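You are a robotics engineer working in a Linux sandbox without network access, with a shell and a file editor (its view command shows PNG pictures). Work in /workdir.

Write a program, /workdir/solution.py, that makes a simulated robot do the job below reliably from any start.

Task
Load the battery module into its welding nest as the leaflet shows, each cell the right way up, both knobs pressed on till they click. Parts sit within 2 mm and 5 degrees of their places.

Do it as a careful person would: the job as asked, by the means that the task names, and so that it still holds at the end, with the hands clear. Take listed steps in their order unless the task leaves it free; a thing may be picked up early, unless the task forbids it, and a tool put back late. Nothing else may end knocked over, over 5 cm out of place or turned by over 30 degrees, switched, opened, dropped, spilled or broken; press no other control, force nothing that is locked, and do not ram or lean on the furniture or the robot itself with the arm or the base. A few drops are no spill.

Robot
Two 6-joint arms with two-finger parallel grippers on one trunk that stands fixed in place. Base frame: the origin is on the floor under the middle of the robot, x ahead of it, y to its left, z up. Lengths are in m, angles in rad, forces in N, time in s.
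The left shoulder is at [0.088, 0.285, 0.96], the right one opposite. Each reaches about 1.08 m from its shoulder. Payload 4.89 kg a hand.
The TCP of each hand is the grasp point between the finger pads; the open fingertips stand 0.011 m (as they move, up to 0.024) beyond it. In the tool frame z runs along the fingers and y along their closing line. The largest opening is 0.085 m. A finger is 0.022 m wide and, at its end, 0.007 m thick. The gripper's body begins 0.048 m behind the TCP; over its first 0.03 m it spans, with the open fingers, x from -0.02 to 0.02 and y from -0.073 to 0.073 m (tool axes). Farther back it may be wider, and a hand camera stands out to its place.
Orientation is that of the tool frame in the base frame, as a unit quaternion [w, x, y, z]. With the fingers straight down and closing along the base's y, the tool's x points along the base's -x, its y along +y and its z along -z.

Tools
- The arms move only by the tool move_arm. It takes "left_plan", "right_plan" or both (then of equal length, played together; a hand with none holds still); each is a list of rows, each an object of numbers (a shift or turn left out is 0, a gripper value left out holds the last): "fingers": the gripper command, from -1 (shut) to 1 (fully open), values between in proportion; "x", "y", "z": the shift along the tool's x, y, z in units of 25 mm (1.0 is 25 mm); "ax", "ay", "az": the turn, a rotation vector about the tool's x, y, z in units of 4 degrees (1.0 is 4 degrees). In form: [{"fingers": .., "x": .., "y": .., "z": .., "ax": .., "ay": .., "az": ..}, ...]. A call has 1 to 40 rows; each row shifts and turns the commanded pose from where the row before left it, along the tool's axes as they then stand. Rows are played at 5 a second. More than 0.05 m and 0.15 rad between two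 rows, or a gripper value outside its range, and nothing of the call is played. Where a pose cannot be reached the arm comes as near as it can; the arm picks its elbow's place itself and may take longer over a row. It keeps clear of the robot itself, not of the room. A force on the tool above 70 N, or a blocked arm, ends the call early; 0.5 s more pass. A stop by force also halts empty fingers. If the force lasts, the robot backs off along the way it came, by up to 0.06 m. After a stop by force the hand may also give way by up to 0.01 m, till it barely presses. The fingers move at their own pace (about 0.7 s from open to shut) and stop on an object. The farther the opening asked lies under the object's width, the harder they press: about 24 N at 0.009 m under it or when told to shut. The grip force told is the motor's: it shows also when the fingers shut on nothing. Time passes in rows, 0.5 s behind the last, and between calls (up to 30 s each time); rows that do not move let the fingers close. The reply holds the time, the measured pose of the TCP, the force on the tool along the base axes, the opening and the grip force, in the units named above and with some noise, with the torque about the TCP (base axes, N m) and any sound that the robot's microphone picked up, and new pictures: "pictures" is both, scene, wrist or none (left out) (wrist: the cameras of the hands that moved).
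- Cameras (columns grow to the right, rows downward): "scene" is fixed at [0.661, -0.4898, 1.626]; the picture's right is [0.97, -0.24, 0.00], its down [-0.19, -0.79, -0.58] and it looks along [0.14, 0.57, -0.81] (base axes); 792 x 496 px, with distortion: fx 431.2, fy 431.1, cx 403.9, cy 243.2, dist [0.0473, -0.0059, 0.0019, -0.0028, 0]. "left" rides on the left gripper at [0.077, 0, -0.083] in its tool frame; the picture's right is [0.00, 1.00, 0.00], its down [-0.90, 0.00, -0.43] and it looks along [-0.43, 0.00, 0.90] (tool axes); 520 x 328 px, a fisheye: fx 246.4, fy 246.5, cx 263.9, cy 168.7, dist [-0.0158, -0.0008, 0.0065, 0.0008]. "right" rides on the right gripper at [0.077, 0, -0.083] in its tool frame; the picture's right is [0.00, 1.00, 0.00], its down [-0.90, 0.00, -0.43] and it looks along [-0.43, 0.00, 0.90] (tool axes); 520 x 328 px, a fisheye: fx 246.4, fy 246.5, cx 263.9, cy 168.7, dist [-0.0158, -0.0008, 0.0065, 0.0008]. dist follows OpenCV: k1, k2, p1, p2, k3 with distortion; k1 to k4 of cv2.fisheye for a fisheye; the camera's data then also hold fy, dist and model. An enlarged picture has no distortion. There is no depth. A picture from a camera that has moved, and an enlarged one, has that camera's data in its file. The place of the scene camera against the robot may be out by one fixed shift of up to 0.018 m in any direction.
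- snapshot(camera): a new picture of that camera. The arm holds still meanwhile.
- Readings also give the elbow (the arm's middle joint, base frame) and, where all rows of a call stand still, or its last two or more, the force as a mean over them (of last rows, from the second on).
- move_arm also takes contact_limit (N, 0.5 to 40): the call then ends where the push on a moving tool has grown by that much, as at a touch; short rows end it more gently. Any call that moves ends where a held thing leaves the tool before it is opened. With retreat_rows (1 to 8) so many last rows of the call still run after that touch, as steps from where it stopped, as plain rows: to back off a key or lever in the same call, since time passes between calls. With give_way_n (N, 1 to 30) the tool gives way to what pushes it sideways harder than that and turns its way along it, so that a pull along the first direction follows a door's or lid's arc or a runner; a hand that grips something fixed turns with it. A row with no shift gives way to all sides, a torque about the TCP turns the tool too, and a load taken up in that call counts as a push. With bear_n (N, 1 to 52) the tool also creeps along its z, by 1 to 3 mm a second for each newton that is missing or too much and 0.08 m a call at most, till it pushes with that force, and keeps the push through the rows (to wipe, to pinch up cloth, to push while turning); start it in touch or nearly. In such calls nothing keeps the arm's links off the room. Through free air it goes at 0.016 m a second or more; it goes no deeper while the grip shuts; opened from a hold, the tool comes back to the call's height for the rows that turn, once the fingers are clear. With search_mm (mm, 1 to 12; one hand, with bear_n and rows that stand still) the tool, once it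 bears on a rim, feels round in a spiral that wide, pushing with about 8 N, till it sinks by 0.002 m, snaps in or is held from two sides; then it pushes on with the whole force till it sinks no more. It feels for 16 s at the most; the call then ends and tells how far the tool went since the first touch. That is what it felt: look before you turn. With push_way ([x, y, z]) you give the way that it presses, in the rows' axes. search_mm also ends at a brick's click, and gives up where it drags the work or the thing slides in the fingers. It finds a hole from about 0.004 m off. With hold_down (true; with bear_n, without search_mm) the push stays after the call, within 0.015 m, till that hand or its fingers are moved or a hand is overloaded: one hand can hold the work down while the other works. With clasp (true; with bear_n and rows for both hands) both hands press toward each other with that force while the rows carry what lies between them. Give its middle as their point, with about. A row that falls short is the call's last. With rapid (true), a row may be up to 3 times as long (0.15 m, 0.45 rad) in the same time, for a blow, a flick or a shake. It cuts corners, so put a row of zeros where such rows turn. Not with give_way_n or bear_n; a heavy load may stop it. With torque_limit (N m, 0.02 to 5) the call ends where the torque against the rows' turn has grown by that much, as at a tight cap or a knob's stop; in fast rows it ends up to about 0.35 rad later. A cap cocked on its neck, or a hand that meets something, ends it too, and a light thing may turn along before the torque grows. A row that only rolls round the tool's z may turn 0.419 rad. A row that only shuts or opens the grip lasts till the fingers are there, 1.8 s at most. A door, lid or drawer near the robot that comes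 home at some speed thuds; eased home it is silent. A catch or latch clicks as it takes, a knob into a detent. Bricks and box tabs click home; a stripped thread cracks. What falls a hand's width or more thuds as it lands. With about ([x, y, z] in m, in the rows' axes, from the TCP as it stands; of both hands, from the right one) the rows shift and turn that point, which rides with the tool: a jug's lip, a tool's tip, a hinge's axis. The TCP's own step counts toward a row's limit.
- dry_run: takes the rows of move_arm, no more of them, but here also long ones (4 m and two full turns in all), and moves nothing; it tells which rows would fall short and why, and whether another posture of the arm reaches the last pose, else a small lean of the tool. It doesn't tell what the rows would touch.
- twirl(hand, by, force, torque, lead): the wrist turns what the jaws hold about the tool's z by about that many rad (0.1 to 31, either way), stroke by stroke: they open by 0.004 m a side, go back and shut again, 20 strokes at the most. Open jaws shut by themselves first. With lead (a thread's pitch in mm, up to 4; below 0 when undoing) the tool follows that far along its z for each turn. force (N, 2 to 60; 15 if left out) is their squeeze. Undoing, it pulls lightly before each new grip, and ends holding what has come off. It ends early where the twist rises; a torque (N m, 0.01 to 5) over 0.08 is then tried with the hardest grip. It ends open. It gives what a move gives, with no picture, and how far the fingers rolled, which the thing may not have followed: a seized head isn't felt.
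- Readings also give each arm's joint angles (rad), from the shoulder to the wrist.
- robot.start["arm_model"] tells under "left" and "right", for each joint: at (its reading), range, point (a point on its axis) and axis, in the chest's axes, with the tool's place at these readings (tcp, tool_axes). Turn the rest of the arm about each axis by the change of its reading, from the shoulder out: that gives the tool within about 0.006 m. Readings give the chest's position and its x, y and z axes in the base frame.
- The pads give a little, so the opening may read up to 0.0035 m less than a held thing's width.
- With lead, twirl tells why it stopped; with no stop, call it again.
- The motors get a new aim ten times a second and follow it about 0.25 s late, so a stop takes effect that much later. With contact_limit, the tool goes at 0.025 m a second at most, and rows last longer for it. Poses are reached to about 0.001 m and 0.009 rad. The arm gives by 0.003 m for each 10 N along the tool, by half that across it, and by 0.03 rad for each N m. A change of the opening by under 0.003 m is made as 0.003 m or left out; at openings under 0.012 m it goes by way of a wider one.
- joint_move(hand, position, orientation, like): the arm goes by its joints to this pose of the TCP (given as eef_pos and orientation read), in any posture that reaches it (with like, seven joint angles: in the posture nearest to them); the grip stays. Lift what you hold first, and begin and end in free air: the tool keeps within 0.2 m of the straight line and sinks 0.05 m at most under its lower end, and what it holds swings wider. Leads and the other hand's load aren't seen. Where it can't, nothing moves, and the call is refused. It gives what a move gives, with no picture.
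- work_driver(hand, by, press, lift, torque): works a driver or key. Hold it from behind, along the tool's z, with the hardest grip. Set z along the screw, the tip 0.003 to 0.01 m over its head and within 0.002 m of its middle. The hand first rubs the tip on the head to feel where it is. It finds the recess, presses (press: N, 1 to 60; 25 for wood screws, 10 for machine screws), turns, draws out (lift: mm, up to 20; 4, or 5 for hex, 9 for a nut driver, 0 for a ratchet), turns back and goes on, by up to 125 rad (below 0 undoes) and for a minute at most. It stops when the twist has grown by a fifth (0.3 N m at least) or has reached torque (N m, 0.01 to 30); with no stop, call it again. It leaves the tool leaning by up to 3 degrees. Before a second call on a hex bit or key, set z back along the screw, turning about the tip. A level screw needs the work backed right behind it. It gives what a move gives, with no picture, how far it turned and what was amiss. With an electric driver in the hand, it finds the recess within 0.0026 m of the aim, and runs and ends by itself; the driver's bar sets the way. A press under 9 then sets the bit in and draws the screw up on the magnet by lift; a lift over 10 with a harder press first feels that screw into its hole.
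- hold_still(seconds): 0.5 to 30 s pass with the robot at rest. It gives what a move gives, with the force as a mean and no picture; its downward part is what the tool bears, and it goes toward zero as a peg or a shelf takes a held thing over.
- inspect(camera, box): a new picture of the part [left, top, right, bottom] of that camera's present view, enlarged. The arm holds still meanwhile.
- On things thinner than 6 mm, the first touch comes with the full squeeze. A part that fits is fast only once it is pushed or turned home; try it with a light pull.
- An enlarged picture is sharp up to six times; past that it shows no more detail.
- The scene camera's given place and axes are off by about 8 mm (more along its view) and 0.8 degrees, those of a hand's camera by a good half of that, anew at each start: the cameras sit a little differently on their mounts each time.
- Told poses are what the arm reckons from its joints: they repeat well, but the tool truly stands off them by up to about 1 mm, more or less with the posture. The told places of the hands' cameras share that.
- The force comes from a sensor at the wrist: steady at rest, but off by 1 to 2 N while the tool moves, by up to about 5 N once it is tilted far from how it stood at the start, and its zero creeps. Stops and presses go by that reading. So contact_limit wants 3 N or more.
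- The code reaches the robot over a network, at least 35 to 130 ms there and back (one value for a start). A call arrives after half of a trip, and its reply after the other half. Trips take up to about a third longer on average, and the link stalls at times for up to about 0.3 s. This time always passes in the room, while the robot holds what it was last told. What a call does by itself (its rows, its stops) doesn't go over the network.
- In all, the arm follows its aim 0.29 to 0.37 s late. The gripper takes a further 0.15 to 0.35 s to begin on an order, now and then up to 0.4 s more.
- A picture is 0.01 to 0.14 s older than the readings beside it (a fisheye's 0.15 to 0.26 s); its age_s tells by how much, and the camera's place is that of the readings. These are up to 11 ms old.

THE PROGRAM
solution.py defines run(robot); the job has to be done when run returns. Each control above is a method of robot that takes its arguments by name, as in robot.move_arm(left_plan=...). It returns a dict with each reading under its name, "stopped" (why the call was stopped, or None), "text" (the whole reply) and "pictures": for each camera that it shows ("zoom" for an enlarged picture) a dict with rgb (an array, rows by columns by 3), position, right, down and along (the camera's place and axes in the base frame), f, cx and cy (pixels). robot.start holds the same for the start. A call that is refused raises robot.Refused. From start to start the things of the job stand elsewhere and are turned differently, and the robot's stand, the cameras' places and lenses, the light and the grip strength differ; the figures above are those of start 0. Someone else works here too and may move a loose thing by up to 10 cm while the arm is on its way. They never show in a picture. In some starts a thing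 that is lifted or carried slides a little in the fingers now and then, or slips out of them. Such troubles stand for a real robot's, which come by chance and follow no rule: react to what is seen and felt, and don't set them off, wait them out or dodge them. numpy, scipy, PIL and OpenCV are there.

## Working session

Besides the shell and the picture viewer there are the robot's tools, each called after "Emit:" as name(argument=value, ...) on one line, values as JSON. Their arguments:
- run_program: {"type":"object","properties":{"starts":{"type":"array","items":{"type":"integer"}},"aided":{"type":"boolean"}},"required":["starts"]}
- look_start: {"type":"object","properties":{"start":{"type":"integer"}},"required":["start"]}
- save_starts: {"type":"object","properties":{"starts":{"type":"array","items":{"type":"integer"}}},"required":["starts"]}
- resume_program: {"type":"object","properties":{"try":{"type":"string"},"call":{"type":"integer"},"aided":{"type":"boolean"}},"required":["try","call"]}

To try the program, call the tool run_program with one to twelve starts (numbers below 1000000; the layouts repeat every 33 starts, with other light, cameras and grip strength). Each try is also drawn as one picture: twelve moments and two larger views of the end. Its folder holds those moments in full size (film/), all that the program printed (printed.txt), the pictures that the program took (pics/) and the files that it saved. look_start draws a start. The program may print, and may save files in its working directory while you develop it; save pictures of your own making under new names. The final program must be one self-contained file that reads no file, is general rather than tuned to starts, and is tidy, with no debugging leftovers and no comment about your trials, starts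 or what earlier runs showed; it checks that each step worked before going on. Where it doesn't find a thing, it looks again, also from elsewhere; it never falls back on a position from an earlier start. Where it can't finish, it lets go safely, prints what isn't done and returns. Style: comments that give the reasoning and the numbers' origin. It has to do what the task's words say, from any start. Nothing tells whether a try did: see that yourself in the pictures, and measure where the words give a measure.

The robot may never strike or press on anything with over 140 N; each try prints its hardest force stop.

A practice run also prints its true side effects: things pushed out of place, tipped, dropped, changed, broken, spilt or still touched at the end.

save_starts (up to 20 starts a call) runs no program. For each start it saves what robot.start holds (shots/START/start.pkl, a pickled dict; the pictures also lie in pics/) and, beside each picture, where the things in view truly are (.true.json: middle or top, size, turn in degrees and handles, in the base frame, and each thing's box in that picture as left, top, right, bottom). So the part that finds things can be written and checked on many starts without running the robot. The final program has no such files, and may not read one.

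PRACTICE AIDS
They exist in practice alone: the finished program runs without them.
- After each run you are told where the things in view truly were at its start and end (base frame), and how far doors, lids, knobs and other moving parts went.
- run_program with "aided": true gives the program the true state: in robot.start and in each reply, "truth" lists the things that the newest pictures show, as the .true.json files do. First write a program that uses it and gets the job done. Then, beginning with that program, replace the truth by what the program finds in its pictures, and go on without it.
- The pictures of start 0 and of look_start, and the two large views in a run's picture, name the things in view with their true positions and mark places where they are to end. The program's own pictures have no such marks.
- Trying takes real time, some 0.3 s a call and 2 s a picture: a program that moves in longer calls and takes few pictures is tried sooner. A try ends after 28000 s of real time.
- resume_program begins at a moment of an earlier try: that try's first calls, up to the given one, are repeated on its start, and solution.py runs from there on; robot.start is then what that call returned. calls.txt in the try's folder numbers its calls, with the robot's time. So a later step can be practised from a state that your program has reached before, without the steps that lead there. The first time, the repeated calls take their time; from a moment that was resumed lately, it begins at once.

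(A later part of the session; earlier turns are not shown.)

```bash
cd /workdir; cat dev/h_hands.py; cat dev/z_dev.py
```

```text
# ----------------------------------------------------------------------------------------------
# The single actions: looking round, picking up, putting down, handing over.
# ----------------------------------------------------------------------------------------------

TOUCH = 4   # N; the wrist's reading is off by up to 2 N while it moves
# Where the hands look first: x, y (to the hand's own side) and the pitch. The views overlap by a third.
SURVEY = ((0.73, 0.44, 10), (1.0, 0.44, -12), (1.0, 0.147, -12), (0.73, 0.147, 10))


def heights(start, end, slow=()):
    """Steps of 5 mm down from start to end, but of 1 mm within 4 mm of the heights where a touch is likely."""
    steps = [start]
    while steps[-1] > end + 1e-6:
        near = any(-4 * MM < steps[-1] - h < 8 * MM for h in slow)
        steps.append(max(steps[-1] - (1 if near else 5) * MM, end))
    return steps[1:]


def seated(fit, T):
    """Whether a part shows at the pose T; one view from above tells its height to about 1.5 mm."""
    x, y, z = (fit.T - T)[:3, 3]
    return fit.score > 0.5 and fit.merit > 0.4 and np.hypot(x, y) < 2 * MM and abs(z) < 3 * MM and fit.T[:3, 2] @ T[:3, 2] > np.cos(3 * DEG)


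class Hands:
    def __init__(self, robot):
        self.robot = robot
        self.arms = [Arm(robot, "right"), Arm(robot, "left")]
        self.bench = Bench()
        self.asides = itertools.cycle((0, 0.06, -0.06))   # each look round is from other places than the last

    def other(self, arm):
        return self.arms[arm is self.arms[0]]

    def body(self, arm):
        load = arm.load.shape.at(arm.T @ inv(arm.grip.G)) if arm.load else []
        return body_solids(arm, arm.T, arm.joints, arm.width) + load

    def travel(self, arm, goal, opening=None, alone=True):
        other = self.other(arm)
        if alone and apart(other.T, other.home) > 0.01:
            self.travel(other, other.home, alone=False)
        poses = route(arm, goal, self.bench.solids() + self.body(other))
        if poses is None:
            raise Mishap(f"the {arm.name} arm finds no free way")
        arm.move(poses, opening)

    # Looking.

    def look_round(self, aside=0.0):
        pictures = []
        for arm in self.arms:
            for x, y, pitch in SURVEY:
                target = np.array([x - abs(aside) / 2, arm.side * y + aside, TABLE])
                self.travel(arm, viewpoint(target, 0.43, np.pi + 3 * aside, pitch * DEG), None if arm.load else WIDE_OPEN)
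                pictures.append(arm.look(around(target, 0.2)))
                pictures[-1].screens += self.body(arm)[-2:] if arm.load else []
            if arm.white is None:
                arm.white = np.median([p.white for p in pictures[-len(SURVEY):]], axis=0)
        return pictures

    def survey(self, rounds=3):
        """Finds all things; while one is missing it looks again, from elsewhere."""
        pictures = []
        for aside in itertools.islice(self.asides, rounds):
            pictures += self.look_round(aside)
            self.bench.take_stock(pictures)
            if not self.bench.incomplete:
                return

    def measure_fingers(self, arm):
        """A first measure of the camera's place, with the pale table behind the black pads."""
        pictures = []
        for x, y in ((0.76, 0.25), (0.72, 0.45)):
            self.travel(arm, shift(x, arm.side * y, 1.05) @ pointing_down(np.pi, -10 * DEG), WIDE_OPEN)
            pictures.append(arm.look_at_fingers())
        return arm.calibrate(pictures)

    def measure_nest(self, arm, pads):
        """Views of the level nest from three sides fix both its pose and the camera's aim. Returns the pictures."""
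        bench, pictures = self.bench, []
        for distance, heading in ((0.26, 180 + 50 * arm.side), (0.32, 180), (0.26, 180 - 60 * arm.side)):
            headings = (heading - arm.side * np.arange(0, 90, 15)) * DEG
            for T in itertools.islice(viewpoints(arm, apply(bench.nest, 0.03 * EZ), distance, headings, (0, -10, -20), bench.solids()), 1):
                self.travel(arm, T)
                pictures.append(arm.look(NEST.skin(bench.nest, 1)))
                pictures[-1].screens += bench.solids(*bench.of(NEST))
        level = flat(*bench.nest[:2, 3], TABLE + NEST_THICKNESS, yaw_of(bench.nest))
        fit = Fit(NEST, level, pictures, doubt(4, 1, 0.05, 2), 5.5 * MM)
        note_fit("nest", fit, level)   # DEV
        if fit.score < 0.4:
            raise Mishap("the nest doesn't show clearly")
        before = arm.mount   # DEV
        arm.mount, (_, arm.nest) = adjust_mount(arm.mount, CAMERA, [pads, (NEST, fit.T, doubt(4, 0.7, 0.05, 2), pictures)])
        note("mount", arm.name, step_text(offset(CAMERA, arm.mount)), "change", step_text(offset(before, arm.mount)), "nest", where(arm.nest))   # DEV
        note_fit("nest", Fit(NEST, arm.nest, pictures, doubt(.01, .01, .01, .01), 0.7 * MM), fit.T)   # DEV
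        return pictures

    def sight_stack(self, arm, picture, screens=()):
        """Renews where this arm sees the nest; in another posture it is off by another millimetre."""
        bench = self.bench
        others = [s for t in bench.things if t.state != "held" and t.shape is not NEST
                  and not (t.state == "placed" and t.shape in LONG_PARTS) for s in t.solids]
        fit = Fit(bench.stack(), bench.nest, [picture], doubt(1.5, 0.7, 0.05, 0.4), 2 * MM, others + list(screens), arm.nest)
        note_fit("stack", fit, bench.nest)   # DEV
        if fit.score > 0.4 and fit.count > 40:
            arm.nest = fit.T

    def sight(self, arm, thing):
        """A close look at a loose thing and its neighbours. Raises Mishap if it is no longer there."""
        picture = arm.look(np.vstack([thing.shape.skin(thing.T, 1), around(thing.shape.middle(thing.T), 0.05)]))
        fit = locate(thing, picture, self.bench.solids(thing))
        note_fit("sight", fit, thing.T)   # DEV
        if fit.score <= 0.55 or fit.merit <= 0.3:
            raise Mishap(f"the {thing.shape.name} is no longer where it was")
        T, certainty = which_way(fit, [picture], self.bench.solids(thing))
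        if fit.T[:3, 2] @ thing.T[:3, 2] < 0.9 or thing.shape is KNOB and certainty > SURE:
            thing.T, thing.certainty = T, certainty
        else:
            thing.T = fit.T
        for other in self.bench.loose:
            if other is not thing and apart(other.T, thing.T) < 0.14:
                fit = Fit(other.shape, other.T, [picture], other.spread, 5.5 * MM, self.bench.solids(other))
                other.T = fit.T if fit.score > 0.55 and fit.merit > 0.5 else other.T

    def sight_from_the_side(self, thing):
        """Settles which way round a thing lies, by a slanting view across it."""
        middle, solids, blanks = thing.shape.middle(thing.T), self.bench.solids(thing), 0
        x, y = thing.T[:2, 0 if abs(thing.T[2, 2]) > 0.5 else 2]
        headings = np.arctan2(y, x) + np.array([0, 180, 30, -30, 150, 210]) * DEG
        for arm in sorted(self.arms, key=lambda a: -a.side * middle[1]):
            for T in viewpoints(arm, middle, 0.25, headings, (-25,), solids):
                if not any(solid.hides((T @ arm.mount)[:3, 3], middle[None])[0] for solid in solids):
                    self.travel(arm, T, WIDE_OPEN)
                    picture = arm.look(thing.shape.skin(thing.T, 1))
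                    fit = locate(thing, picture, solids)
                    note_fit("side", fit, thing.T)   # DEV
                    if fit.score < 0.45:
                        raise Mishap(f"the {thing.shape.name} is no longer where it was")
                    thing.T, thing.certainty = which_way(fit, [picture], solids)
                    note("certainty", thing.certainty)   # DEV
                    blanks += fit.score > 0.65 and thing.certainty < SURE / 2
                    if thing.shape is UPPER and blanks == 3:   # in plain view, yet without walls: it lies on them
                        thing.T, thing.certainty = thing.T @ shift(z=12 * MM) @ spin(EX, np.pi), np.inf
                    if thing.certainty > SURE:
                        return
        thing.certainty = SURE   # the last view has to do

    def sight_load(self, arm, screens=()):
        """Measures how the load sits in the fingers. The pads fix it along their closing line and leave it free about it."""
        shape, guess = arm.load.shape, arm.T @ inv(arm.grip.G)
        picture = arm.look(np.vstack([shape.skin(guess, 1), around(shape.middle(guess), 0.055)]))
        fit = search(shape, guess, [picture], doubt(3, 0.5, 0.6, 5, arm.grip.G[:3, 1]), 4 * MM, screens, 20)
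        if shape in (*BARS, KNOB):   # a small part shows its depth only to 2 mm: unless it has clearly slid, it sits as taken
            firm = Fit(shape, guess, [picture], doubt(0.4, 0.2, 0.5, 0.5), 2 * MM, screens)
            note("loose load", step_text(offset(guess, fit.T)), "%.2f firm %.2f" % (fit.detail, firm.detail))   # DEV
            fit = firm if firm.detail > fit.detail - 0.2 and firm.score > 0.4 else fit
        note_fit("load", fit, guess)   # DEV
        if fit.score < 0.4:
            raise Mishap(f"the {shape.name} doesn't show in the fingers")
        arm.grip = arm.grip.slipped(inv(fit.T) @ arm.T)
        return picture

    def sight_place(self, place, thing):
        """How a part shows in its place, and whether it is seated. If one view leaves doubt, others follow."""
        skin, solids, fits = place.shape.skin(self.bench.nest @ place.T, 1), self.bench.solids(thing), []
        top = np.r_[skin[:, :2].mean(axis=0), skin[:, 2].max()]
        others = ((arm, view) for arm in sorted(self.arms, key=lambda arm: -arm.side * top[1])
                  for view in viewpoints(arm, top, 0.24, np.array([180, 130, 230, 90, 270]) * DEG, (-10,), solids))
        near = [(arm, None) for arm in self.arms if np.linalg.norm(arm.T[:3, 3] - top) < 0.2]
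        for arm, view in itertools.chain(near, itertools.islice(others, 2)):
            if view is not None:
                self.travel(arm, view, WIDE_OPEN)
            T, picture = arm.nest @ place.T, arm.look(np.vstack([skin, around(top, 0.05)]))
            fits.append(search(place.shape, T, [picture], doubt(1, 5, 1.5, 1.5), 4 * MM, solids))
            note_fit("seated", fits[-1], T)   # DEV
            if seated(fits[-1], T):
                return fits[-1], True
        return max(fits, key=lambda fit: fit.merit, default=None), False

    # Handling.

    def grasp(self, stance, thing):
        """From the hover over a thing: down, and shut."""
        arm, grip = stance.arm, stance.grip
        arm.feel(straight(arm.T, stance.tool(stance.height()), 5 * MM)
                 + [stance.tool(h) for h in heights(stance.height(), 0, [-3 * MM])], TOUCH)
        down = stance.height() < 2.5 * MM
        if down:
            arm.fingers(0)
        if not down or not grip.holds(arm.width):
            arm.fingers(grip.opening)
            arm.move(straight(arm.T, stance.tool(stance.rise), 0.015))
            thing.certainty = 0   # it may lie the other way round after all
            raise Mishap(f"the fingers {'missed' if down else 'met something on the way to'} the {thing.shape.name}")
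        # The pads centre the thing and turn it to face them; along them it stays where the hand met it.
        arm.grip = grip.slipped(nudge(grip.G, offset(stance.tool(), arm.T) * (1, 0, 1, 0, 1, 0)))
        arm.load, thing.state = thing, "held"

    def lift(self, stance):
        stance.arm.move(straight(stance.arm.T, stance.tool(stance.rise), 0.012))

    def lower(self, stance, levels, unloaded):
        """Leads the load down its guide, level by level, giving way to the side where the guide pushes it.

        The joints stick and slip by 0.7 mm, more than the holes' play, and a part that is left on a
        chamfer tips in the pads at 3 N. At rest the wrist reads to 0.3 N and 0.02 N m."""
        arm = stance.arm
        for level in levels:
            down = [pose(stance.up * (h - stance.height())) @ arm.T for h in heights(stance.height(), level, [0])]
            arm.feel(down, 10, rests=3)
            for _ in range(4 if level > stance.gap else 0):
                fx, fy, _, _, _, twist = arm.wrench - unloaded
                note("   lower %.1f" % (stance.height() / MM), np.round(arm.wrench - unloaded, 2))   # DEV
                if np.hypot(fx, fy) < 1.3 and abs(twist) < 0.07:
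                    break
                # Two thirds of what the arm was measured to give: 0.3 mm a newton, 4.5 degrees a newton metre.
                T = spin(EZ, np.clip(3 * twist, -1, 1) * DEG) @ arm.T
                T[:3, 3] = arm.T[:3, 3] + np.clip([0.2 * fx, 0.2 * fy, 0], -1, 1) * MM
                arm.play([T], rests=3)
            if stance.height() > level + 3 * MM:
                return

    def let_go(self, stance):
        arm, thing = stance.arm, stance.arm.load
        arm.fingers(arm.grip.release)
        thing.T, thing.state, arm.load = toppled(thing.shape, stance.T), "loose", None
        arm.move(straight(arm.T, pose(stance.up * (stance.rise - stance.height())) @ arm.T, 0.02))

    def hand_over(self, give, take):
        giver, taker, thing = give.arm, take.arm, give.arm.load
        self.travel(giver, give.tool())
        self.travel(taker, take.tool(take.rise), take.grip.opening + 6 * MM, alone=False)
        picture = taker.look(thing.shape.skin(take.T, 1))
        fit = search(thing.shape, take.T, [picture], doubt(3, 3, 3, 3), 5.5 * MM, self.body(giver)[:-len(thing.shape.solids)], 20)
        note_fit("offer", fit, take.T)   # DEV
        if fit.score < 0.45:
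            raise Mishap(f"the {thing.shape.name} doesn't show in the {giver.name} hand")
        take.T = fit.T
        self.grasp(take, thing)
        giver.fingers(giver.grip.opening + 6 * MM)
        giver.load = None
        giver.move(straight(giver.T, give.tool(give.rise), 0.02))


# ---- development only ----
import pickle, time, base64, os
RESUME = None
STOP_AT = None
_T0 = time.time()
_S = dict(calls=0, t=0.0, pics=0, log=None, start=None)


def note(*a):
    if _S['log'] is None:
        _S['log'] = open('log.txt', 'w')
    print('%4d c%d t%.0f' % (time.time() - _T0, _S['calls'], _S['t']), *a, file=_S['log'], flush=True)


def where(T):
    return '(%.1f %.1f %.1f) yaw %.1f tilt %.1f' % (*(T[:3, 3] / MM), yaw_of(T) / DEG, tilt_of(T) / DEG)


def step_text(s):
    return '[%.1f %.1f %.1f | %.2f %.2f %.2f]' % (*(s[:3] / MM), *(s[3:] / DEG))


def grip_text(s):
    T = s.tool()
    return 'G(%.0f %.0f %.0f) pitch %.0f heading %.0f open %.0f gap %.1f cost %.2f+%.2f' % (
        *(s.grip.G[:3, 3] / MM), np.arcsin(np.clip(T[2, 0], -1, 1)) / DEG, yaw_of(T) / DEG, s.grip.opening / MM, s.gap / MM, s.grip.cost, s.cost)


class _Watch:
    def __init__(self, robot):
        self._robot, self.start, self.Refused = robot, robot.start, robot.Refused
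        if RESUME:
            saved = pickle.loads(base64.b64decode(RESUME))
            self.start = {**robot.start, **saved['start']}
            _S['calls'] = saved['calls']
        _S['start'] = {k: self.start[k] for k in ('arm_model', 'chest position')}
        _S['start']['pictures'] = {h: {k: (np.zeros(v.shape[:2] + (0,)) if k == 'rgb' else v) for k, v in self.start['pictures'][h].items()} for h in ('left', 'right')}

    def __getattr__(self, name):
        def call(**kw):
            reply = getattr(self._robot, name)(**kw)
            _S['calls'] += 1
            _S['t'] = reply.get('t', _S['t'])
            return reply
        return call


def watch(robot):
    return _Watch(robot)


def note_move(arm, rows, limits):
    r, h = arm.reply, arm.name
    known = ('t:', 'left_', 'right_', 'chest', 'left joints', 'right joints')
    extra = ' / '.join(l for l in r['text'].splitlines() if l.strip() and not l.startswith(known))
    note('  ', h[0], '%dr' % rows, limits or '', '(%.1f %.1f %.1f)' % tuple(arm.T[:3, 3] / MM), 'err', step_text(offset(arm.aim, arm.T)),
         'F', r[h + '_contact_force'], 'M', r[h + '_wrist_torque'], 'w %.1f' % (arm.width / MM), r[h + '_finger_force'], extra[:400], 'STOP' if r['stopped'] else '')


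def note_picture(arm, picture, reply):
    d = reply['pictures']['zoom']
    picture.number = _S['calls']
    os.makedirs('meta', exist_ok=True)
    pickle.dump(dict(f=d['f'], cx=d['cx'], cy=d['cy'], tool=picture.tool, mount=picture.mount, white=picture.white, width=arm.width, hand=arm.name,
                     jpg=cv2.imencode('.jpg', np.asarray(d['rgb']), [cv2.IMWRITE_JPEG_QUALITY, 97])[1].tobytes()), open('meta/%04d.pkl' % picture.number, 'wb'))


def note_fit(label, fit, guess):
    sets = getattr(fit, 'sets', [])
    note('fit', label, fit.shape.name, 'score %.2f merit %.2f n %d' % (fit.score, fit.merit, fit.count), 'moved', step_text(offset(guess, fit.T)),
         'err', step_text(np.minimum(fit.error, 1)), where(fit.T), 'pics', [m.picture.number for m in sets])
    os.makedirs('fits', exist_ok=True)
    for m in sets:
        p = m.picture
        im = np.clip(np.maximum(p.image, 0) ** 0.7 * 200, 0, 255).astype(np.uint8)
        ok = m.found & (np.abs(m.miss(fit.T)) < 0.3 * MM + 0.5 * m.pixel)
        for a, o in zip(p.pixels(apply(fit.T, m.point)), ok):
            cv2.circle(im, tuple(int(round(v * 16)) for v in a), 18, (0, 255, 0) if o else (255, 0, 255), -1, cv2.LINE_AA, 4)
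        cv2.putText(im, '%d %s %.2f' % (p.number, label, fit.score), (4, 16), 0, 0.55, (255, 255, 0), 2)
        cv2.imwrite('fits/%04d_%s.jpg' % (p.number, label), im[..., ::-1])
    pickle.dump(dict(shape=fit.shape.name, T=fit.T, guess=guess, pics=[m.picture.number for m in sets]), open('meta/%04d_%s.fit' % (_S['calls'], label), 'wb'))


_SHAPES = {s.name: s for s in (NEST, LEAFLET, TRAY, RAILS, PLATE, LOWER, UPPER, MASK, BRIDGE, TERMINAL, CELL, KNOB)}


def checkpoint(job):
    b = job.bench
    state = dict(calls=_S['calls'], start=_S['start'], front=b.front, things=[(t.shape.name, t.T, t.state, t.certainty) for t in b.things],
                 arms=[dict(mount=a.mount, white=a.white, nest=a.nest, T=a.T) for a in job.arms],
                 plus=[p.T[2, 2] > 0 for p in job.places[2:7]], placed=[b.things.index(p.thing) if p.thing else None for p in job.places])
    os.makedirs('meta', exist_ok=True)
    pickle.dump(state, open('meta/%04d.state' % _S['calls'], 'wb'))
    todo = [i for i, p in enumerate(job.places) if not p.thing]
    note('=== checkpoint', job.places[todo[0]].name if todo else 'end')
    if STOP_AT is not None and todo and todo[0] >= STOP_AT:
        raise Impasse('dev stop')


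def restore(job, state=None):
    if not RESUME and not state:
        return False
    state = state or pickle.loads(base64.b64decode(RESUME))
    job.bench.front = state['front']
    job.bench.things = []
    for name, T, s, c in state['things']:
        job.bench.things.append(Thing(_SHAPES[name], T, s))
        job.bench.things[-1].certainty = c
    for a, d in zip(job.arms, state['arms']):
        a.__dict__.update({k: v for k, v in d.items() if k != 'T' or not RESUME})
    job.places = places(state['plus'])
    for p, i in zip(job.places, state['placed']):
        p.thing = None if i is None else job.bench.things[i]
    return True
```

```bash
cd /workdir; sed -n 1,230p dev/i_job.py
```

```text
# ----------------------------------------------------------------------------------------------
# Choosing the way for each part.
# ----------------------------------------------------------------------------------------------

FAIR, AWKWARD = 5, 7   # costs of a way: most are under the first; over the second, the arm is at its limits or has hardly any room
# The tilts at which the small things are set down: those from which they can go to their place, and those halfway there.
SET_DOWN = {CELL: ((0, 180), (90,)), KNOB: ((0,), (90,)), BRIDGE: ((0, 55, 68, 76), (180,)), TERMINAL: ((0, 30, -55, -67), (90, -152))}
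DROPS = np.arange(4) * 3 * MM   # where the fingertips meet the table first, a thing is let go that high


class Planner:
    def __init__(self, arms, bench, places):
        self.arms, self.bench, self.places = arms, bench, places

    def next_place(self, shape):
        return next(place for place in self.places if place.shape is shape and not place.thing)

    def obstacles(self, place, *but):
        """What will be in the way when a place has its turn: the earlier parts will be in the nest by then."""
        turn = self.places.index(place)
        later = {p.shape for p in self.places[turn:]}
        gone = [t for t in self.bench.loose if t.shape not in later]
        coming = [solid for p in self.places[:turn] if not p.thing for solid in p.shape.at(self.bench.nest @ p.T)]
        return self.bench.solids(*gone, *but) + coming

    def pick(self, arm, grip, thing, solids, limit=np.inf):
        clear = OVER_POSTS if self.bench.on_nest(thing) else HOVER
        return stance(arm, thing.shape, grip, thing.T, solids, grip.opening, clear=clear, limit=limit)

    def picks(self, thing, solids):
        grips = GRIPS[thing.shape] + SPARE_GRIPS.get(thing.shape, [])
        return filter(None, (self.pick(arm, grip, thing, solids) for arm in self.arms for grip in grips))

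    def put(self, arm, grip, place, solids, limit=np.inf):
        return stance(arm, place.shape, grip, self.bench.nest @ place.T, solids, grip.release, place.gaps, OVER_POSTS, limit)

    def way(self, thing, place, solids, limit=np.inf):
        """How a thing gets to its place: (cost, stances), by one hand or, to turn it over, by both. Or None."""
        grips, ways = GRIPS[place.shape], []
        pick = lambda arm, grip, limit: self.pick(arm, grip, thing, solids, limit)
        put = lambda arm, grip, limit: self.put(arm, grip, place, solids, limit)
        for arm, other in (self.arms, self.arms[::-1]):
            if thing.T[2, 2] * place.T[2, 2] > -0.5:
                ways.append(cheapest(arm, grips, pick, put, limit=limit))
            else:
                first = cheapest(arm, grips, pick, limit=limit)
                second = first and cheapest(other, grips, put, limit=limit - first[0])
                ways.append(second and (first[0] + second[0], first[1] + second[1]))
            limit = min(limit, ways[-1][0]) if ways[-1] else limit
        return min(filter(None, ways), key=lambda way: way[0], default=None)

    def reachable(self, thing, place):
        """Whether there will be a fair way at the place's turn, also if the thing lies 4 mm from where it was seen."""
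        poses = (pose(error) @ thing.T for error in around(np.zeros(3), 4 * MM))
        return all(self.way(Thing(thing.shape, T, "loose"), place, self.obstacles(place, thing), FAIR) for T in poses)

    def direct(self, things, place):
        """The best of these things to take straight to the place, with the stances; or None."""
        # Cells that change hands are taken from the far left, which leaves the middle ones for either hand.
        bias = lambda t: 6 * (max(t.T[1, 3] for t in things) - t.T[1, 3]) if place.T[2, 2] < 0 else 0
        best, limit = None, np.inf
        for thing in sorted(things, key=bias):
            way = self.way(thing, place, self.obstacles(place, thing), limit - bias(thing))
            if way:
                best, limit = (thing, *way[1], place), way[0] + bias(thing)
        return best

    def spots(self, thing, rest, shunned=()):
        """Poses on the bare table with room round them, those before the nest first, and well apart."""
        bench, nest, taken = self.bench, self.bench.nest, []
        solids = bench.solids(thing) + [block((-125, 125), (-70, 70), (-15, 100)).at(nest), *shunned]
        upright = abs(rest[2, 2]) > 0.5
        yaws = (0,) if upright and thing.shape.turns is ANY_WAY else range(0, 360 // (len(thing.shape.turns) if upright else 1), 45)
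        grid = itertools.product(np.arange(bench.front + 0.05, 0.98, 0.02), nest[1, 3] + np.arange(-0.48, 0.49, 0.02))
        for x, y in sorted(grid, key=lambda s: np.hypot(s[0] - 0.74, 0.5 * (s[1] - nest[1, 3]))):
            if any(np.hypot(x - a, y - b) < 0.07 for a, b in taken) or distance(np.array([[x, y, TABLE]]), solids)[0] < 0.03:
                continue
            for yaw in yaws:
                T = flat(x, y, TABLE, yaw_of(nest) + yaw * DEG) @ rest
                points = thing.shape.skin(T, 0.02)
                if points[:, 0].min() > bench.front + 0.02 and room(points, np.full(len(points), 0.02), solids) > 0:
                    taken.append((x, y))
                    yield T

    def tilts(self, place):
        ready, halfway = SET_DOWN.get(place.shape, ((0, 180), ()))
        return ready[::1 if place.T[2, 2] > 0 else -1], halfway   # a cell had best stand as it is to go in

    def detour(self, thing, place, shunned=(), origin=None):
        """Stances that take a thing to a spot on the table from which it can go on to its place; or None."""
        shape, but = thing.shape, origin or thing
        solids = self.bench.solids(but)
        picks = sorted(self.picks(thing, solids), key=lambda pick: pick.cost + pick.grip.cost)
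        ready, halfway = self.tilts(place)
        for tilt in ready + (() if origin else halfway):
            rest = tipped(shape, tilt)
            handy = [pick for pick in picks if min((rest @ turned @ pick.grip.G)[2, 2] for turned in shape.turns) < -0.45]
            for T in itertools.islice(self.spots(but, rest, shunned), 30 * bool(handy)):
                puts = ((pick, stance(pick.arm, shape, pick.grip, T, solids, pick.grip.release, DROPS, limit=2.5)) for pick in handy[:25])
                stances = next((pair for pair in puts if pair[1]), None)
                moved = Thing(shape, toppled(shape, T), "loose")
                if stances and (self.way(moved, place, self.obstacles(place, but), AWKWARD) if tilt in ready
                                else self.detour(moved, place, origin=thing)):
                    return (thing, *stances, None)
        return None

    def stroke(self, thing, tips, along, length):
        """Stances between which shut fingers push a thing this far, their tips starting from the point tips; or None."""
        solids, path = self.bench.solids(thing), [pose(along * s) @ thing.T for s in np.linspace(0, length, 12)]
        azimuth = np.arctan2(along[1], along[0]) / DEG
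        for pitch, heading, arm in itertools.product(PITCHES, (90, -90, 0, 180, 45, -45, 135, -135), self.arms):
            grip = grip_from_above(*tips / MM, azimuth + heading, pitch, 0, 0, axes=inv(thing.T))
            steps = ((T, arm.model.joints(T @ grip.G)) for T in [*path, raised(thing.T, HOVER - TABLE)])
            if all(q is not None and hand_room(arm, T @ grip.G, q, 0, solids + thing.shape.at(T)) > 0 for T, q in steps):
                return (thing, *(Stance(arm, grip, T, 0, 0, EZ, HOVER - TABLE) for T in (path[0], path[-1])), None)
        return None

    def shove(self, thing):
        """A stroke that pushes a small thing into the open, where the fingers have no room round it; or None."""
        bench, shape = self.bench, thing.shape
        solids, skin, middle = bench.solids(thing), shape.skin(thing.T), shape.middle(thing.T)
        ground = skin[:, 2].min()
        if shape not in RESTS or skin[:, 2].max() > ground + 0.03:   # a standing cell would fall over
            return None
        for length, azimuth in itertools.product((0.04, 0.07, 0.11, 0.16), sorted(range(0, 360, 15), key=lambda a: abs(a - 180))):
            along = spin(EZ, azimuth * DEG)[:3, 0]
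            path = [skin + along * s for s in np.linspace(0, length, 12)[1:]]
            if (distance(path[-1], solids).min() < 6 * MM or path[-1][:, 0].min() < bench.front + 0.03
                    or any(distance(points + 2 * MM * EZ, solids).min() < 0 for points in path)):
                continue
            x, y, _ = middle + along * (((skin - middle) @ along).min() - 0.017)   # 4 mm clear of the shut fingers
            move = self.stroke(thing, np.array([x, y, ground + 1.5 * MM]), along, length)
            if move and any(pick.cost < 3 for pick in self.picks(Thing(shape, move[2].T, "loose"), solids)):
                return move
        return None

    def tip(self, thing):
        """A stroke that tips a long part from its long side back onto its underside; or None."""
        body, along = thing.shape.solids[0].at(thing.T), -unit(thing.T[:3, 2] * (1, 1, 0))
        middle, skin = body.T[:3, 3], body.skin(4 * MM)
        if thing.shape not in LONG_PARTS or abs(thing.T[2, 1]) < 0.5 or middle[0] + 0.05 * along[0] < self.bench.front + 0.02:
            return None
        low = min(skin[:, 2].max() - 0.014, TABLE + 0.04)   # pushed this high, it tips before it slides
        back = ((skin[skin[:, 2] > low - 4 * MM] - middle) @ along).min()
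        # It falls by itself within 55 mm of the touch; the fingers start up to 12 mm clear of it.
        strokes = (self.stroke(thing, np.r_[(middle + along * (back - clear))[:2], low], along, length)
                   for clear in (0.025, 0.017) for length in (0.075, 0.05, 0.03))
        return next(filter(None, strokes), None)

    def moves(self, place):
        """What may be done next, the best first: (thing, pick, put, the place if it goes there), or None."""
        bench = self.bench
        things = bench.of(place.shape, "loose")
        # First what has fallen onto the nest, and what the growing stack would put out of reach.
        for thing in sorted(filter(bench.on_nest, bench.loose), key=lambda t: -t.T[2, 3]):
            yield self.detour(thing, self.next_place(thing.shape)) or self.shove(thing) or self.tip(thing)
        for thing in bench.loose:
            last = [p for p in self.places if p.shape is thing.shape and not p.thing][-1]
            if last is not place and not thing.safe:
                thing.safe = not bench.by_nest(thing) or self.reachable(thing, last)
                yield None if thing.safe else self.detour(thing, last)
        yield self.direct(things, place)
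        for thing in things:
            yield self.detour(thing, place)
        for thing in things:   # its neighbours have to make room, if that helps
            if not any(self.picks(thing, bench.solids(*bench.loose))):
                continue
            shunned = [solid.grown(0.06) for solid in thing.solids]
            for other in sorted(bench.loose, key=lambda t: apart(t.T, thing.T))[1:]:
                if distance(other.shape.skin(other.T), shunned).min() < 0:
                    yield self.detour(other, self.next_place(other.shape), shunned)
        for thing in things:
            yield self.shove(thing) or self.tip(thing)

    def next_move(self, place):
        return next(filter(None, self.moves(place)), None)


# ----------------------------------------------------------------------------------------------
# The job.
# ----------------------------------------------------------------------------------------------

# Where a part stops on a rim, it is tried again this far aside (mm, in the nest's axes).
NUDGES = [(0, 0), (0, 0), (1, 0), (-1, 0), (0, 1), (0, -1), (1.5, 1.5), (-1.5, -1.5), (1.5, -1.5), (-1.5, 1.5)]


class Job(Hands):
    places = ()

    @property
    def undone(self):
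        return [place for place in self.places if not place.thing]

    @property
    def planner(self):
        return Planner(self.arms, self.bench, self.places)

    def prepare(self):
        pads = [self.measure_fingers(arm) for arm in self.arms]
        self.survey()
        if not self.bench.of(NEST):
            raise Mishap("the nest wasn't found")
        for arm, seen in zip(self.arms[::-1], pads[::-1]):
            pictures = self.measure_nest(arm, seen)
            self.bench.of(NEST)[0].T = arm.nest
        marks = [apply(arm.nest, np.array([(x + side, -39, 0) for side in (-8, 8)]) * MM) for x in COLUMNS]
        redness = [max(tints(p.colours(mark))["red"].min() for p in pictures) for mark in marks]
        note("marks", np.round(redness, 2))   # DEV
        self.places = places(np.array(redness) > 0.5)

    def fetch(self, thing, pick):
        """Takes up a thing. Returns False if the close look shows that another grip is needed."""
        arm = pick.arm
        note("fetch", thing.shape.name, where(thing.T), arm.name, grip_text(pick))   # DEV
        for _ in range(3):
            self.travel(arm, pick.tool(pick.rise), pick.grip.opening)
            self.sight(arm, thing)
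            pick = eased(functools.partial(self.planner.pick, arm, pick.grip, thing), self.bench.solids(thing))
            if not pick:
                return False
            step = offset(arm.T, pick.tool(pick.rise))
            if np.linalg.norm(step[:3]) < 8 * MM and np.linalg.norm(step[3:]) < 8 * DEG:
                self.grasp(pick, thing)
                self.lift(pick)
                return True
        return False

    def set_down(self, put):
```

```bash
cd /workdir; sed -n 231,460p dev/i_job.py
```

```text
        arm = put.arm
        note("set down", where(put.T), arm.name, grip_text(put))   # DEV
        self.travel(arm, put.tool(put.rise))
        with contextlib.suppress(Mishap):   # however it sits in the fingers, it is lowered till it touches
            self.sight_load(arm)
        put.grip = arm.grip
        arm.feel([put.tool(h) for h in heights(put.rise, -0.01, [put.gap])], TOUCH)
        thing = arm.load
        self.let_go(put)
        thing.safe = True
        if thing.shape in BARS and tilt_of(put.T) > 20 * DEG:
            thing.certainty = 0
        self.sight(arm, thing)

    def push(self, start, end):
        arm = start.arm
        note("shove", where(start.T), "to", where(end.T), arm.name)   # DEV
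        self.travel(arm, start.tool(start.rise), 0)
        arm.feel([start.tool(h) for h in heights(start.rise, 0, [0])], TOUCH)
        if start.height() < 3 * MM:
            arm.feel(straight(arm.T, end.tool(start.height()), 5 * MM), 2 * TOUCH)
        arm.move(straight(arm.T, raised(arm.T, start.rise - start.height()), 0.015))
        self.survey(1)

    def aim(self, arm, place):
        put = eased(functools.partial(self.planner.put, arm, arm.grip, place), self.bench.solids())
        if not put:
            raise Mishap(f"the {place.shape.name} has slid too far in the fingers")
        put.T = arm.nest @ inv(self.bench.nest) @ put.T
        return put

    def line_up(self, arm, place):
        """The stance for the place, from how the load and the nest show right now."""
        if place.shape in BARS:   # copper hardly shows against the orange frame; a bar that has slid is found out by touch
            picture = arm.look(around(arm.T[:3, 3] - 0.04 * EZ, 0.06))
        else:
            picture = self.sight_load(arm, self.bench.solids())
        if place.shape not in LONG_PARTS:   # a long part hides the nest, which is therefore sighted beforehand
            self.sight_stack(arm, picture, self.body(arm)[-len(place.shape.solids):])
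        return self.aim(arm, place)

    def thread(self, put, place):
        """From just over its guide down to its seat. Returns whether the load got there, and level."""
        arm, unloaded = put.arm, put.arm.wrench
        arm.heard = ""
        if place.shape in LONG_PARTS:   # the posts' chamfers lie 2.5 to 4 mm under their tops
            self.lower(put, place.entry - np.array([2.5, 3.5, 4.5, 6.5]) * MM, unloaded)
            before = arm.grip.G
            self.sight_load(arm, self.bench.solids())
            put.grip = arm.grip
            if put.height() > place.entry - 4 * MM or np.linalg.norm(offset(before, arm.grip.G)[3:]) > 1.2 * DEG:
                return False
        else:
            self.lower(put, [max(place.entry - 2.5 * MM, put.gap)], unloaded)
        if place.shape in BARS:   # a bay's walls have no chamfer: the bar either hangs free in it or bears on a wall
            note("bar height %.1f" % (put.height() / MM), np.round(arm.wrench - unloaded, 2))   # DEV
            if put.height() > put.gap + 0.4 * MM:
                self.lower(put, [put.gap], unloaded)
            note("bar height %.1f" % (put.height() / MM), np.round(arm.wrench - unloaded, 2))   # DEV
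            return (arm.wrench - unloaded)[2] < 2 and put.height() < put.gap + 1.2 * MM
        levels = np.arange(put.height() - 0.022, put.gap + 0.008, -0.022)
        self.lower(put, [*levels, put.gap or -3 * MM], unloaded)
        note("height %.1f gap %.1f" % (put.height() / MM, put.gap / MM), "off", step_text(offset(put.tool(put.height()), arm.T)))   # DEV
        return self.click(put) if place.shape is KNOB else put.height() < put.gap + 2.5 * MM

    def click(self, put):
        """Presses a knob, harder each time, till it is heard to click; a push fit takes 30 N at the most."""
        arm = put.arm
        for force in (12, 22, 32):
            if "snap" in arm.heard or "click" in arm.heard:
                return True
            if put.height() > 6 * MM:   # it stands on the post's top
                return False
            arm.feel([pose(-put.up * h) @ arm.T for h in np.arange(1, 20) * 0.7 * MM], force)
            note("knob height %.1f" % (put.height() / MM), arm.heard)   # DEV
        return "snap" in arm.heard or "click" in arm.heard

    def insert(self, arm, place):
        put = self.aim(arm, place)
        note("put", place.name, arm.name, grip_text(put))   # DEV
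        self.travel(arm, put.tool(put.rise))
        put = self.line_up(arm, place)
        above = place.entry + 4 * MM
        for attempt, nudged in enumerate(NUDGES[:6] if place.shape in BARS else NUDGES):
            if attempt:
                arm.feel([pose(put.up * (h - put.height())) @ arm.T for h in heights(above + 5 * MM, put.height())[-2::-1]], 20)
            if attempt or put.rise > above + 0.02:
                if arm.feel(straight(arm.T, put.tool(above + 5 * MM), 5 * MM), TOUCH) and not attempt:
                    raise Mishap(f"the {place.shape.name} met something over its place")
                put = self.line_up(arm, place)
            put.T = pose(arm.nest[:3, :2] @ nudged * MM) @ put.T
            arm.feel(straight(arm.T, put.tool(above), 3 * MM), TOUCH, rests=3)
            if self.thread(put, place):
                break
        else:
            raise Mishap(f"the {place.shape.name} doesn't go in")
        thing = arm.load
        self.let_go(put)
        self.check(place, thing)

    def check(self, place, thing):
        """Looks whether a thing sits in its place. If not, it is taken out again, like anything that lies on the nest."""
        fit, right = self.sight_place(place, thing)
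        if not fit or fit.score <= 0.5 or fit.merit <= 0.4:
            raise Mishap(f"the {place.shape.name} doesn't show in its place")
        thing.T = fit.T
        if place.shape is UPPER:   # a bar that lay the other way round would have been missed by the fingers
            T, certainty = which_way(fit, [fit.sets[0].picture], self.bench.solids(thing))
            note("which way", T is fit.T, certainty)   # DEV
            if T is not fit.T and certainty > SURE:
                thing.T, right = T, False
        if right:
            thing.T, thing.state, place.thing = self.bench.nest @ place.T, "placed", thing

    def step(self, place):
        """One move toward filling a place."""
        things = self.bench.of(place.shape, "loose")
        if not things:
            raise Mishap(f"no {place.shape.name} was found")
        move = self.planner.next_move(place)
        if not move:   # a pose from afar may be wrong enough to hide a way
            self.sight_from_the_side(things[0])
            move = self.planner.next_move(place)
        if not move:
            raise Mishap(f"no way was found to bring the {place.shape.name} to its place")
        thing, pick, put, place = move
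        if thing.certainty < SURE:
            return self.sight_from_the_side(thing)
        if pick.grip.width == 0:
            return self.push(pick, put)
        if place and place.shape in LONG_PARTS:
            self.travel(put.arm, put.tool(put.rise), WIDE_OPEN)
            self.sight_stack(put.arm, put.arm.look(NEST.skin(self.bench.nest, 1)))
        if pick.arm is not put.arm:
            exchange = meeting(pick.arm, put.arm, thing.shape, pick.grip, put.grip, self.bench.solids())
            if not exchange:
                raise Mishap("the hands find no place to meet")
        if not self.fetch(thing, pick):
            return
        if pick.arm is not put.arm:
            self.hand_over(*exchange)
            if thing.shape is UPPER:   # which way round it lies didn't show from below
                thing.certainty = 0
                return self.put_aside(put.arm)
        self.insert(put.arm, place) if place else self.set_down(put)

    def put_aside(self, arm):
        thing, grip, planner = arm.load, arm.grip, self.planner
        for tilt in itertools.chain(*planner.tilts(planner.next_place(thing.shape))):
            for T in itertools.islice(planner.spots(thing, tipped(thing.shape, tilt)), 30):
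                put = stance(arm, thing.shape, grip, T, self.bench.solids(), grip.release, DROPS, limit=3.5)
                if put:
                    return self.set_down(put)
        raise Impasse(f"there is no room to put the {thing.shape.name} down")

    def recover(self, place):
        """Clears the hands and finds everything anew. What was lost over its place may have dropped right into it."""
        for arm in self.arms:
            if arm.load:
                self.put_aside(arm)
        self.survey(1)
        T = self.bench.nest @ place.T
        thing = next((t for t in self.bench.of(place.shape, "loose") if t.matches(T, 8 * MM, 15 * DEG)), None)
        if place.shape is not KNOB and (thing or self.bench.missing(place.shape)):
            thing = thing or Thing(place.shape, T, "loose")
            with contextlib.suppress(Mishap):
                self.check(place, thing)
                self.bench.things += [thing] * (thing not in self.bench.things)
        if self.bench.incomplete:
            self.survey()

    def work(self):
        """Fills the places in order; it gives up on one after 8 mishaps or 30 moves."""
        moves, mishaps, upset = 0, 0, False
        while not self.places or self.undone:
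            left = len(self.undone)
            try:
                if not self.places:
                    self.prepare()
                elif upset:
                    self.recover(self.undone[0])
                else:
                    checkpoint(self)   # DEV
                    self.step(self.undone[0])
                moves, upset = moves + 1, False
            except (Mishap, self.robot.Refused) as mishap:
                print(f"Trying again: {mishap}")
                note("MISHAP", mishap)   # DEV
                mishaps, upset = mishaps + 1, True
            if len(self.undone) != left:
                moves, mishaps = 0, 0
            if moves >= 30 or mishaps >= 8:
                raise Impasse("too many tries")

    def withdraw(self):
        """Leaves both hands empty and clear of the table."""
        for arm in self.arms:
            with contextlib.suppress(Mishap, Impasse, self.robot.Refused):
                if arm.load:
                    self.put_aside(arm)
            with contextlib.suppress(Mishap, self.robot.Refused):
                if arm.load:   # with no better spot, it is lowered till it rests on something
                    top = arm.T
                    arm.feel(straight(top, raised(top, TABLE - top[2, 3]), 3 * MM), TOUCH)
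                    arm.fingers(arm.grip.release)
                    arm.load = None
                    arm.move(straight(arm.T, top, 0.02))
        for arm in sorted(self.arms, key=lambda arm: arm.T[2, 3]):
            with contextlib.suppress(Mishap, self.robot.Refused):
                self.travel(arm, arm.home, alone=False)


def run(robot):
    robot = watch(robot)   # DEV
    job = Job(robot)
    restore(job)   # DEV
    try:
        job.work()
        print("The module is loaded and both knobs have clicked.")
    except Impasse as impasse:
        if "dev stop" in str(impasse): return   # DEV
        print(f"Stopped: {impasse}. Not done: {', '.join(place.name for place in job.undone) or 'the whole job'}.")
        note("IMPASSE", impasse)   # DEV
    job.withdraw()
```

```bash
cd /workdir; cat /tmp/c6.py; echo ------; cat /tmp/c4.py; echo ------; cat dev/lab.py; echo -----; cat dev/x4.py; cat dev/build.py; cat dev/ed.py
```

```text
exec(open('/workdir/dev/lab.py').read())
note=lambda *a:None
for r in ('029_start90','029_start92'):
    L=open(R(r)+'/log.txt').read(); j=job_from(sorted(glob.glob(R(r)+'/meta/*.state'))[-1]); b=j.bench; t=b.of(UPPER)[0]
    th=Thing(UPPER,t.T@inv(tipped(UPPER,180)),'loose'); out=[]
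    for n in re.findall(r'EXP view upper.* (\d+)',L):
        p=pic(r,int(n)); f=locate(th,p,b.solids(t)); out.append('%.2f/%.3f'%(f.score,which_way(f,[p],b.solids(t))[1]))
    print(r,out)

for r,s,T in (('032_start97',LOWER,None),('028_start93',MASK,np.load('/tmp/mask93.npy'))):
    j=job_from(sorted(glob.glob(R(r)+'/meta/*.state'))[-1])
    if T is not None: j.bench.things.append(Thing(s,T,'loose'))
    if s is LOWER: j.bench.of(PLATE)[0].state="placed"; j.bench.of(PLATE)[0].T=j.bench.nest; j.places[0].thing=True
    t0=time.time(); m=j.planner.next_move(j.undone[0]); print(m[1].arm.name,grip_text(m[1]),where(m[1].tool()),where(m[2].tool()),where(m[0].T),time.time()-t0)
------
exec(open('/workdir/dev/lab.py').read())
note=lambda *a:None
cases=[('029_start90',-1,[[130,132,134,136,139,141,143,145],[148,150,152,154,157,159,161,163]]),('029_start92',-1,[[128,130,132,134,137,139,141,143],[146,148,150,152,155,157,159,161]]),
 ('032_start97',-1,[[111,113,115,117,120,122,124,126],[129,131,133,135,138,140,142,144]]),('028_start93',-1,[[473,475,477,479,482,484,486,488],[491,493,495,497,499,501,504,506],[508,510,513,515,517,519,522,524]])]
for r,k,rounds in cases[int(sys.argv[1])::2]:
  for ns in rounds:
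    j=job_from(sorted(glob.glob(R(r)+'/meta/*.state'))[k]); b=j.bench
    truth={t.shape:t.T for t in b.things}; t0=time.time()
    ps=[pic(r,n) for n in ns]; b.take_stock(ps)
    for s in (UPPER,LOWER,MASK):
        for t in b.of(s,'loose'): 
            f=confirm(s,t.T,ps,t.spread,b.solids(t),0)
            print(r,s.name[:7],where(t.T),'%.2f %.2f sure %.2f'%(f.score,f.merit,t.certainty),'| truth',where(truth[s]) if s in truth else '')
    print('   missing',{p.shape.name for p in PATTERNS if b.missing(p.shape)},'%.0fs'%(time.time()-t0),flush=True)
------
# offline helpers on run folders
exec(open('/workdir/dev/fake.py').read().split("if __name__")[0])
import glob, re
from PIL import Image
def R(r): return glob.glob('/workdir/runs/%03d_*'%r)[0] if isinstance(r,int) else glob.glob('/workdir/runs/'+r+'*')[0]
def pic(r,n,mount=None,white=0):
    d=pickle.load(open(R(r)+'/meta/%04d.pkl'%n,'rb')); d['rgb']=cv2.imdecode(np.frombuffer(d['jpg'],np.uint8),1)
    f=R(r)+'/pics/%03d_zoom.png'%n
    if os.path.exists(f):
        a=np.array(Image.open(f).convert('RGB'))
        if a.shape==d['rgb'].shape and np.abs(a.astype(float)-d['rgb']).mean()<5: d['rgb']=a
    w=d['width']; sc=[s.at(d['tool']).grown(1.2*MM) for s in finger_solids(w)+linkage_solids(w)+PALM]
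    p=Picture(d,d['tool'],d['mount'] if mount is None else mount,sc,d['white'] if white==0 else white); p.number=n; p.d=d; return p
def fitrec(r,n,label): 
    d=pickle.load(open(R(r)+'/meta/%04d_%s.fit'%(n,label),'rb')); d['shape']=_SHAPES.get(d['shape']); return d
def overlay(p,items,scale=1,screens=(),gamma=0.7):
    im=np.clip(np.maximum(p.image,0)**gamma*200,0,255).astype(np.uint8)
    im=cv2.resize(im,None,fx=scale,fy=scale,interpolation=cv2.INTER_CUBIC) if scale!=1 else im.copy()
    for shape,T in items:
        m=Matches(p,shape,T,0.7*MM,screens)
        if not m.count: continue
        u=p.pixels(apply(T,m.point)); ok=m.found&(np.abs(m.miss(T))<0.3*MM+0.5*m.pixel)
        for a,o in zip(u,ok): cv2.circle(im,tuple(int(round(v*16)) for v in (a+0.5)*scale-0.5),18,(0,255,0) if o else (255,0,255),-1,cv2.LINE_AA,4)
    return im
def crop(p,shape,T,size=400,screens=(),pad=1.25,draw=True):
    u=p.pixels(shape.skin(T,1)); c=(u.min(0)+u.max(0))/2; h=(u.max(0)-u.min(0)).max()/2*pad; k=size/2/h
    im=overlay(p,[(shape,T)]*draw,k,screens); M=np.float32([[1,0,size/2-c[0]*k],[0,1,size/2-c[1]*k]]); return cv2.warpAffine(im,M,(size,size))
def show(ims,cols,out='/workdir/view/a.png'):
    h=max(i.shape[0] for i in ims);w=max(i.shape[1] for i in ims)
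    W=np.zeros((h*((len(ims)+cols-1)//cols),w*cols,3),np.uint8)
    for k,i in enumerate(ims): W[(k//cols)*h:(k//cols)*h+i.shape[0],(k%cols)*w:(k%cols)*w+i.shape[1]]=i
    Image.fromarray(W).save(out)
def surveys(r):
    """lists of picture numbers that precede each take_stock"""
    L=open(R(r)+'/log.txt').read(); ends=sorted({int(c) for c in re.findall(r' c(\d+) t\d+ found',L)})
    ns=sorted(int(os.path.basename(f)[:4]) for f in glob.glob(R(r)+'/meta/*.pkl'))
    return [[n for n in ns if n<=e][-8:] for e in ends]
-----

def _edge_grips(shape, tilt, y, low, width):
    return [grip_from_above(x, y, low, h, p, width, 6, 0, inv(tipped(shape, tilt))) for x in (-50, 50) for h in (0, 180) for p in (0, 10, -10)]

def _ok(self,e,thing):
    g,t=e; keep=t.arm.T
    t.arm.T=t.arm.home
    r=route(t.arm,t.tool(0.1),self.bench.solids(thing)+body_solids(g.arm,g.tool(),g.arm.model.joints(g.tool()),0.056)+thing.shape.at(g.T))
    t.arm.T=keep
    return r is not None

def _plan(self, thing, tilt, grips, skip=0, turn=0):
    pl=self.planner; solids=self.bench.solids(thing); rest=spin(EZ,180*DEG*(thing.shape is MASK and turn))@tipped(thing.shape,tilt); shape=thing.shape
    options=[]
    for giver,taker in (self.arms,self.arms[::-1]):
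        first=cheapest(giver,GRIPS[shape],lambda a,g,l:pl.pick(a,g,thing,solids,l))
        if first: options.append((first[0],first[1][0],taker))
    for _,pick,taker in sorted(options,key=lambda o:o[0]):
        for T in itertools.islice(pl.spots(thing,rest,[s.grown(0.02) for t in self.bench.loose if t is not thing for s in t.solids]),skip,90):
            if shape is MASK and T[0,2]<0.3: continue
            for g in sorted(grips,key=lambda g:g.cost)[:16]:
                put=stance(taker,shape,g,T,solids,g.release,DROPS,limit=4.5)
                if put:
                    e=meeting(pick.arm,taker,shape,pick.grip,g,self.bench.solids())
                    if e: return pick,put,e

def _flip(self, thing, tilt, grips, skip=0, turn=0):
    plan=_plan(self,thing,tilt,grips,skip,0) or _plan(self,thing,tilt,grips,skip,1)
    if not plan: return note('EXP no way',thing.shape.name,tilt)
    pick,put,e=plan
    note('EXP tumble',thing.shape.name,tilt)
    if not self.fetch(thing,pick): return _flip(self,thing,tilt,grips,skip,turn)
    keep=Hands.travel
    def loose(self,arm,goal,opening=None,alone=True):
        if alone or arm is not e[1].arm or goal is arm.home: return keep(self,arm,goal,opening,alone)
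        arm.move(route(arm,goal,self.bench.solids()+e[0].arm.load.shape.at(e[0].T)) or sweep(arm,arm.T,goal),opening)
    Hands.travel=loose
    try:
        give,take=e; giver,taker=give.arm,take.arm
        self.travel(giver,give.tool()); self.travel(taker,take.tool(take.rise),take.grip.opening+8*MM,alone=False)
        take.T=giver.T@inv(give.grip.G)@inv(give.T)@take.T if False else take.T
        self.grasp(take,thing); giver.fingers(0.08); giver.load=None
        giver.move(straight(giver.T,give.tool(0.07),0.02))
        giver.move(sweep(giver,giver.T,giver.home))
    finally: Hands.travel=keep
    try: self.set_down(put)
    except Mishap as m: note('EXP',m)
    note('EXP now',where(thing.T))
    m=thing.shape.middle(thing.T); arm=self.arms[int(m[1]>0)]
    for h,pi in ((180,-26),(90,-15),(270,-15),(180,10)):
        for T in viewpoints(arm,m,0.25,[h*DEG],[pi],self.bench.solids()):
            self.travel(arm,T,WIDE_OPEN); p=arm.look(around(m,0.1)); note('EXP view',thing.shape.name,p.number)

def _todo(self):
    b=self.bench
    if MODE==180: return [(b.of(s)[0],180,grips_upside_down(s,low)) for s,low in ((MASK,0.9),(UPPER,3),(LOWER,39))]
    return [(b.of(UPPER)[0],90,_edge_grips(UPPER,90,-2,36,16)),(b.of(LOWER)[0],90,_edge_grips(LOWER,90,0,36,20)),(b.of(MASK)[0],62,_edge_grips(MASK,90,0,48.5,5))]

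def _exp(self):
    self.prepare(); checkpoint(self)
    for a in _todo(self):
        try: _flip(self,*a)
        except Mishap as m: note('EXP mishap',m); self.withdraw()
    for aside in (0,0.06): note('EXP round',[p.number for p in self.look_round(aside)])
    checkpoint(self)
    raise Impasse('dev stop')
Job.work=_exp
MODE=90
import sys, base64, re
names='a_geom b_shape c_parts d_vision e_finding f_arm g_plan h_hands i_job'.split()
args=dict(a.split('=') if '=' in a else (a,1) for a in sys.argv[1:])
s=''.join(open(f'/workdir/dev/{n}.py').read() for n in names)
if 'final' in args:
    s=''.join(l for l in s.splitlines(True) if not l.rstrip().endswith('# DEV'))
else:
    z=open('/workdir/dev/z_dev.py').read()
    if 'resume' in args: z=z.replace('RESUME = None','RESUME = %r'%base64.b64encode(open(args['resume'],'rb').read()).decode())
    if 'stop' in args: z=z.replace('STOP_AT = None','STOP_AT = '+args['stop'])
    s+=z
    if 'exp' in args: s+=open(args['exp']).read()
compile(s,'solution.py','exec')
open(args.get('out','/workdir/solution.py'),'w').write(s)
print(len(s.splitlines()),'lines')
def sub(f,a,b,n=1):
    f='/workdir/dev/'+f+'.py'; s=open(f).read(); assert a in s,(f,a); open(f,'w').write(s.replace(a,b,n))
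```

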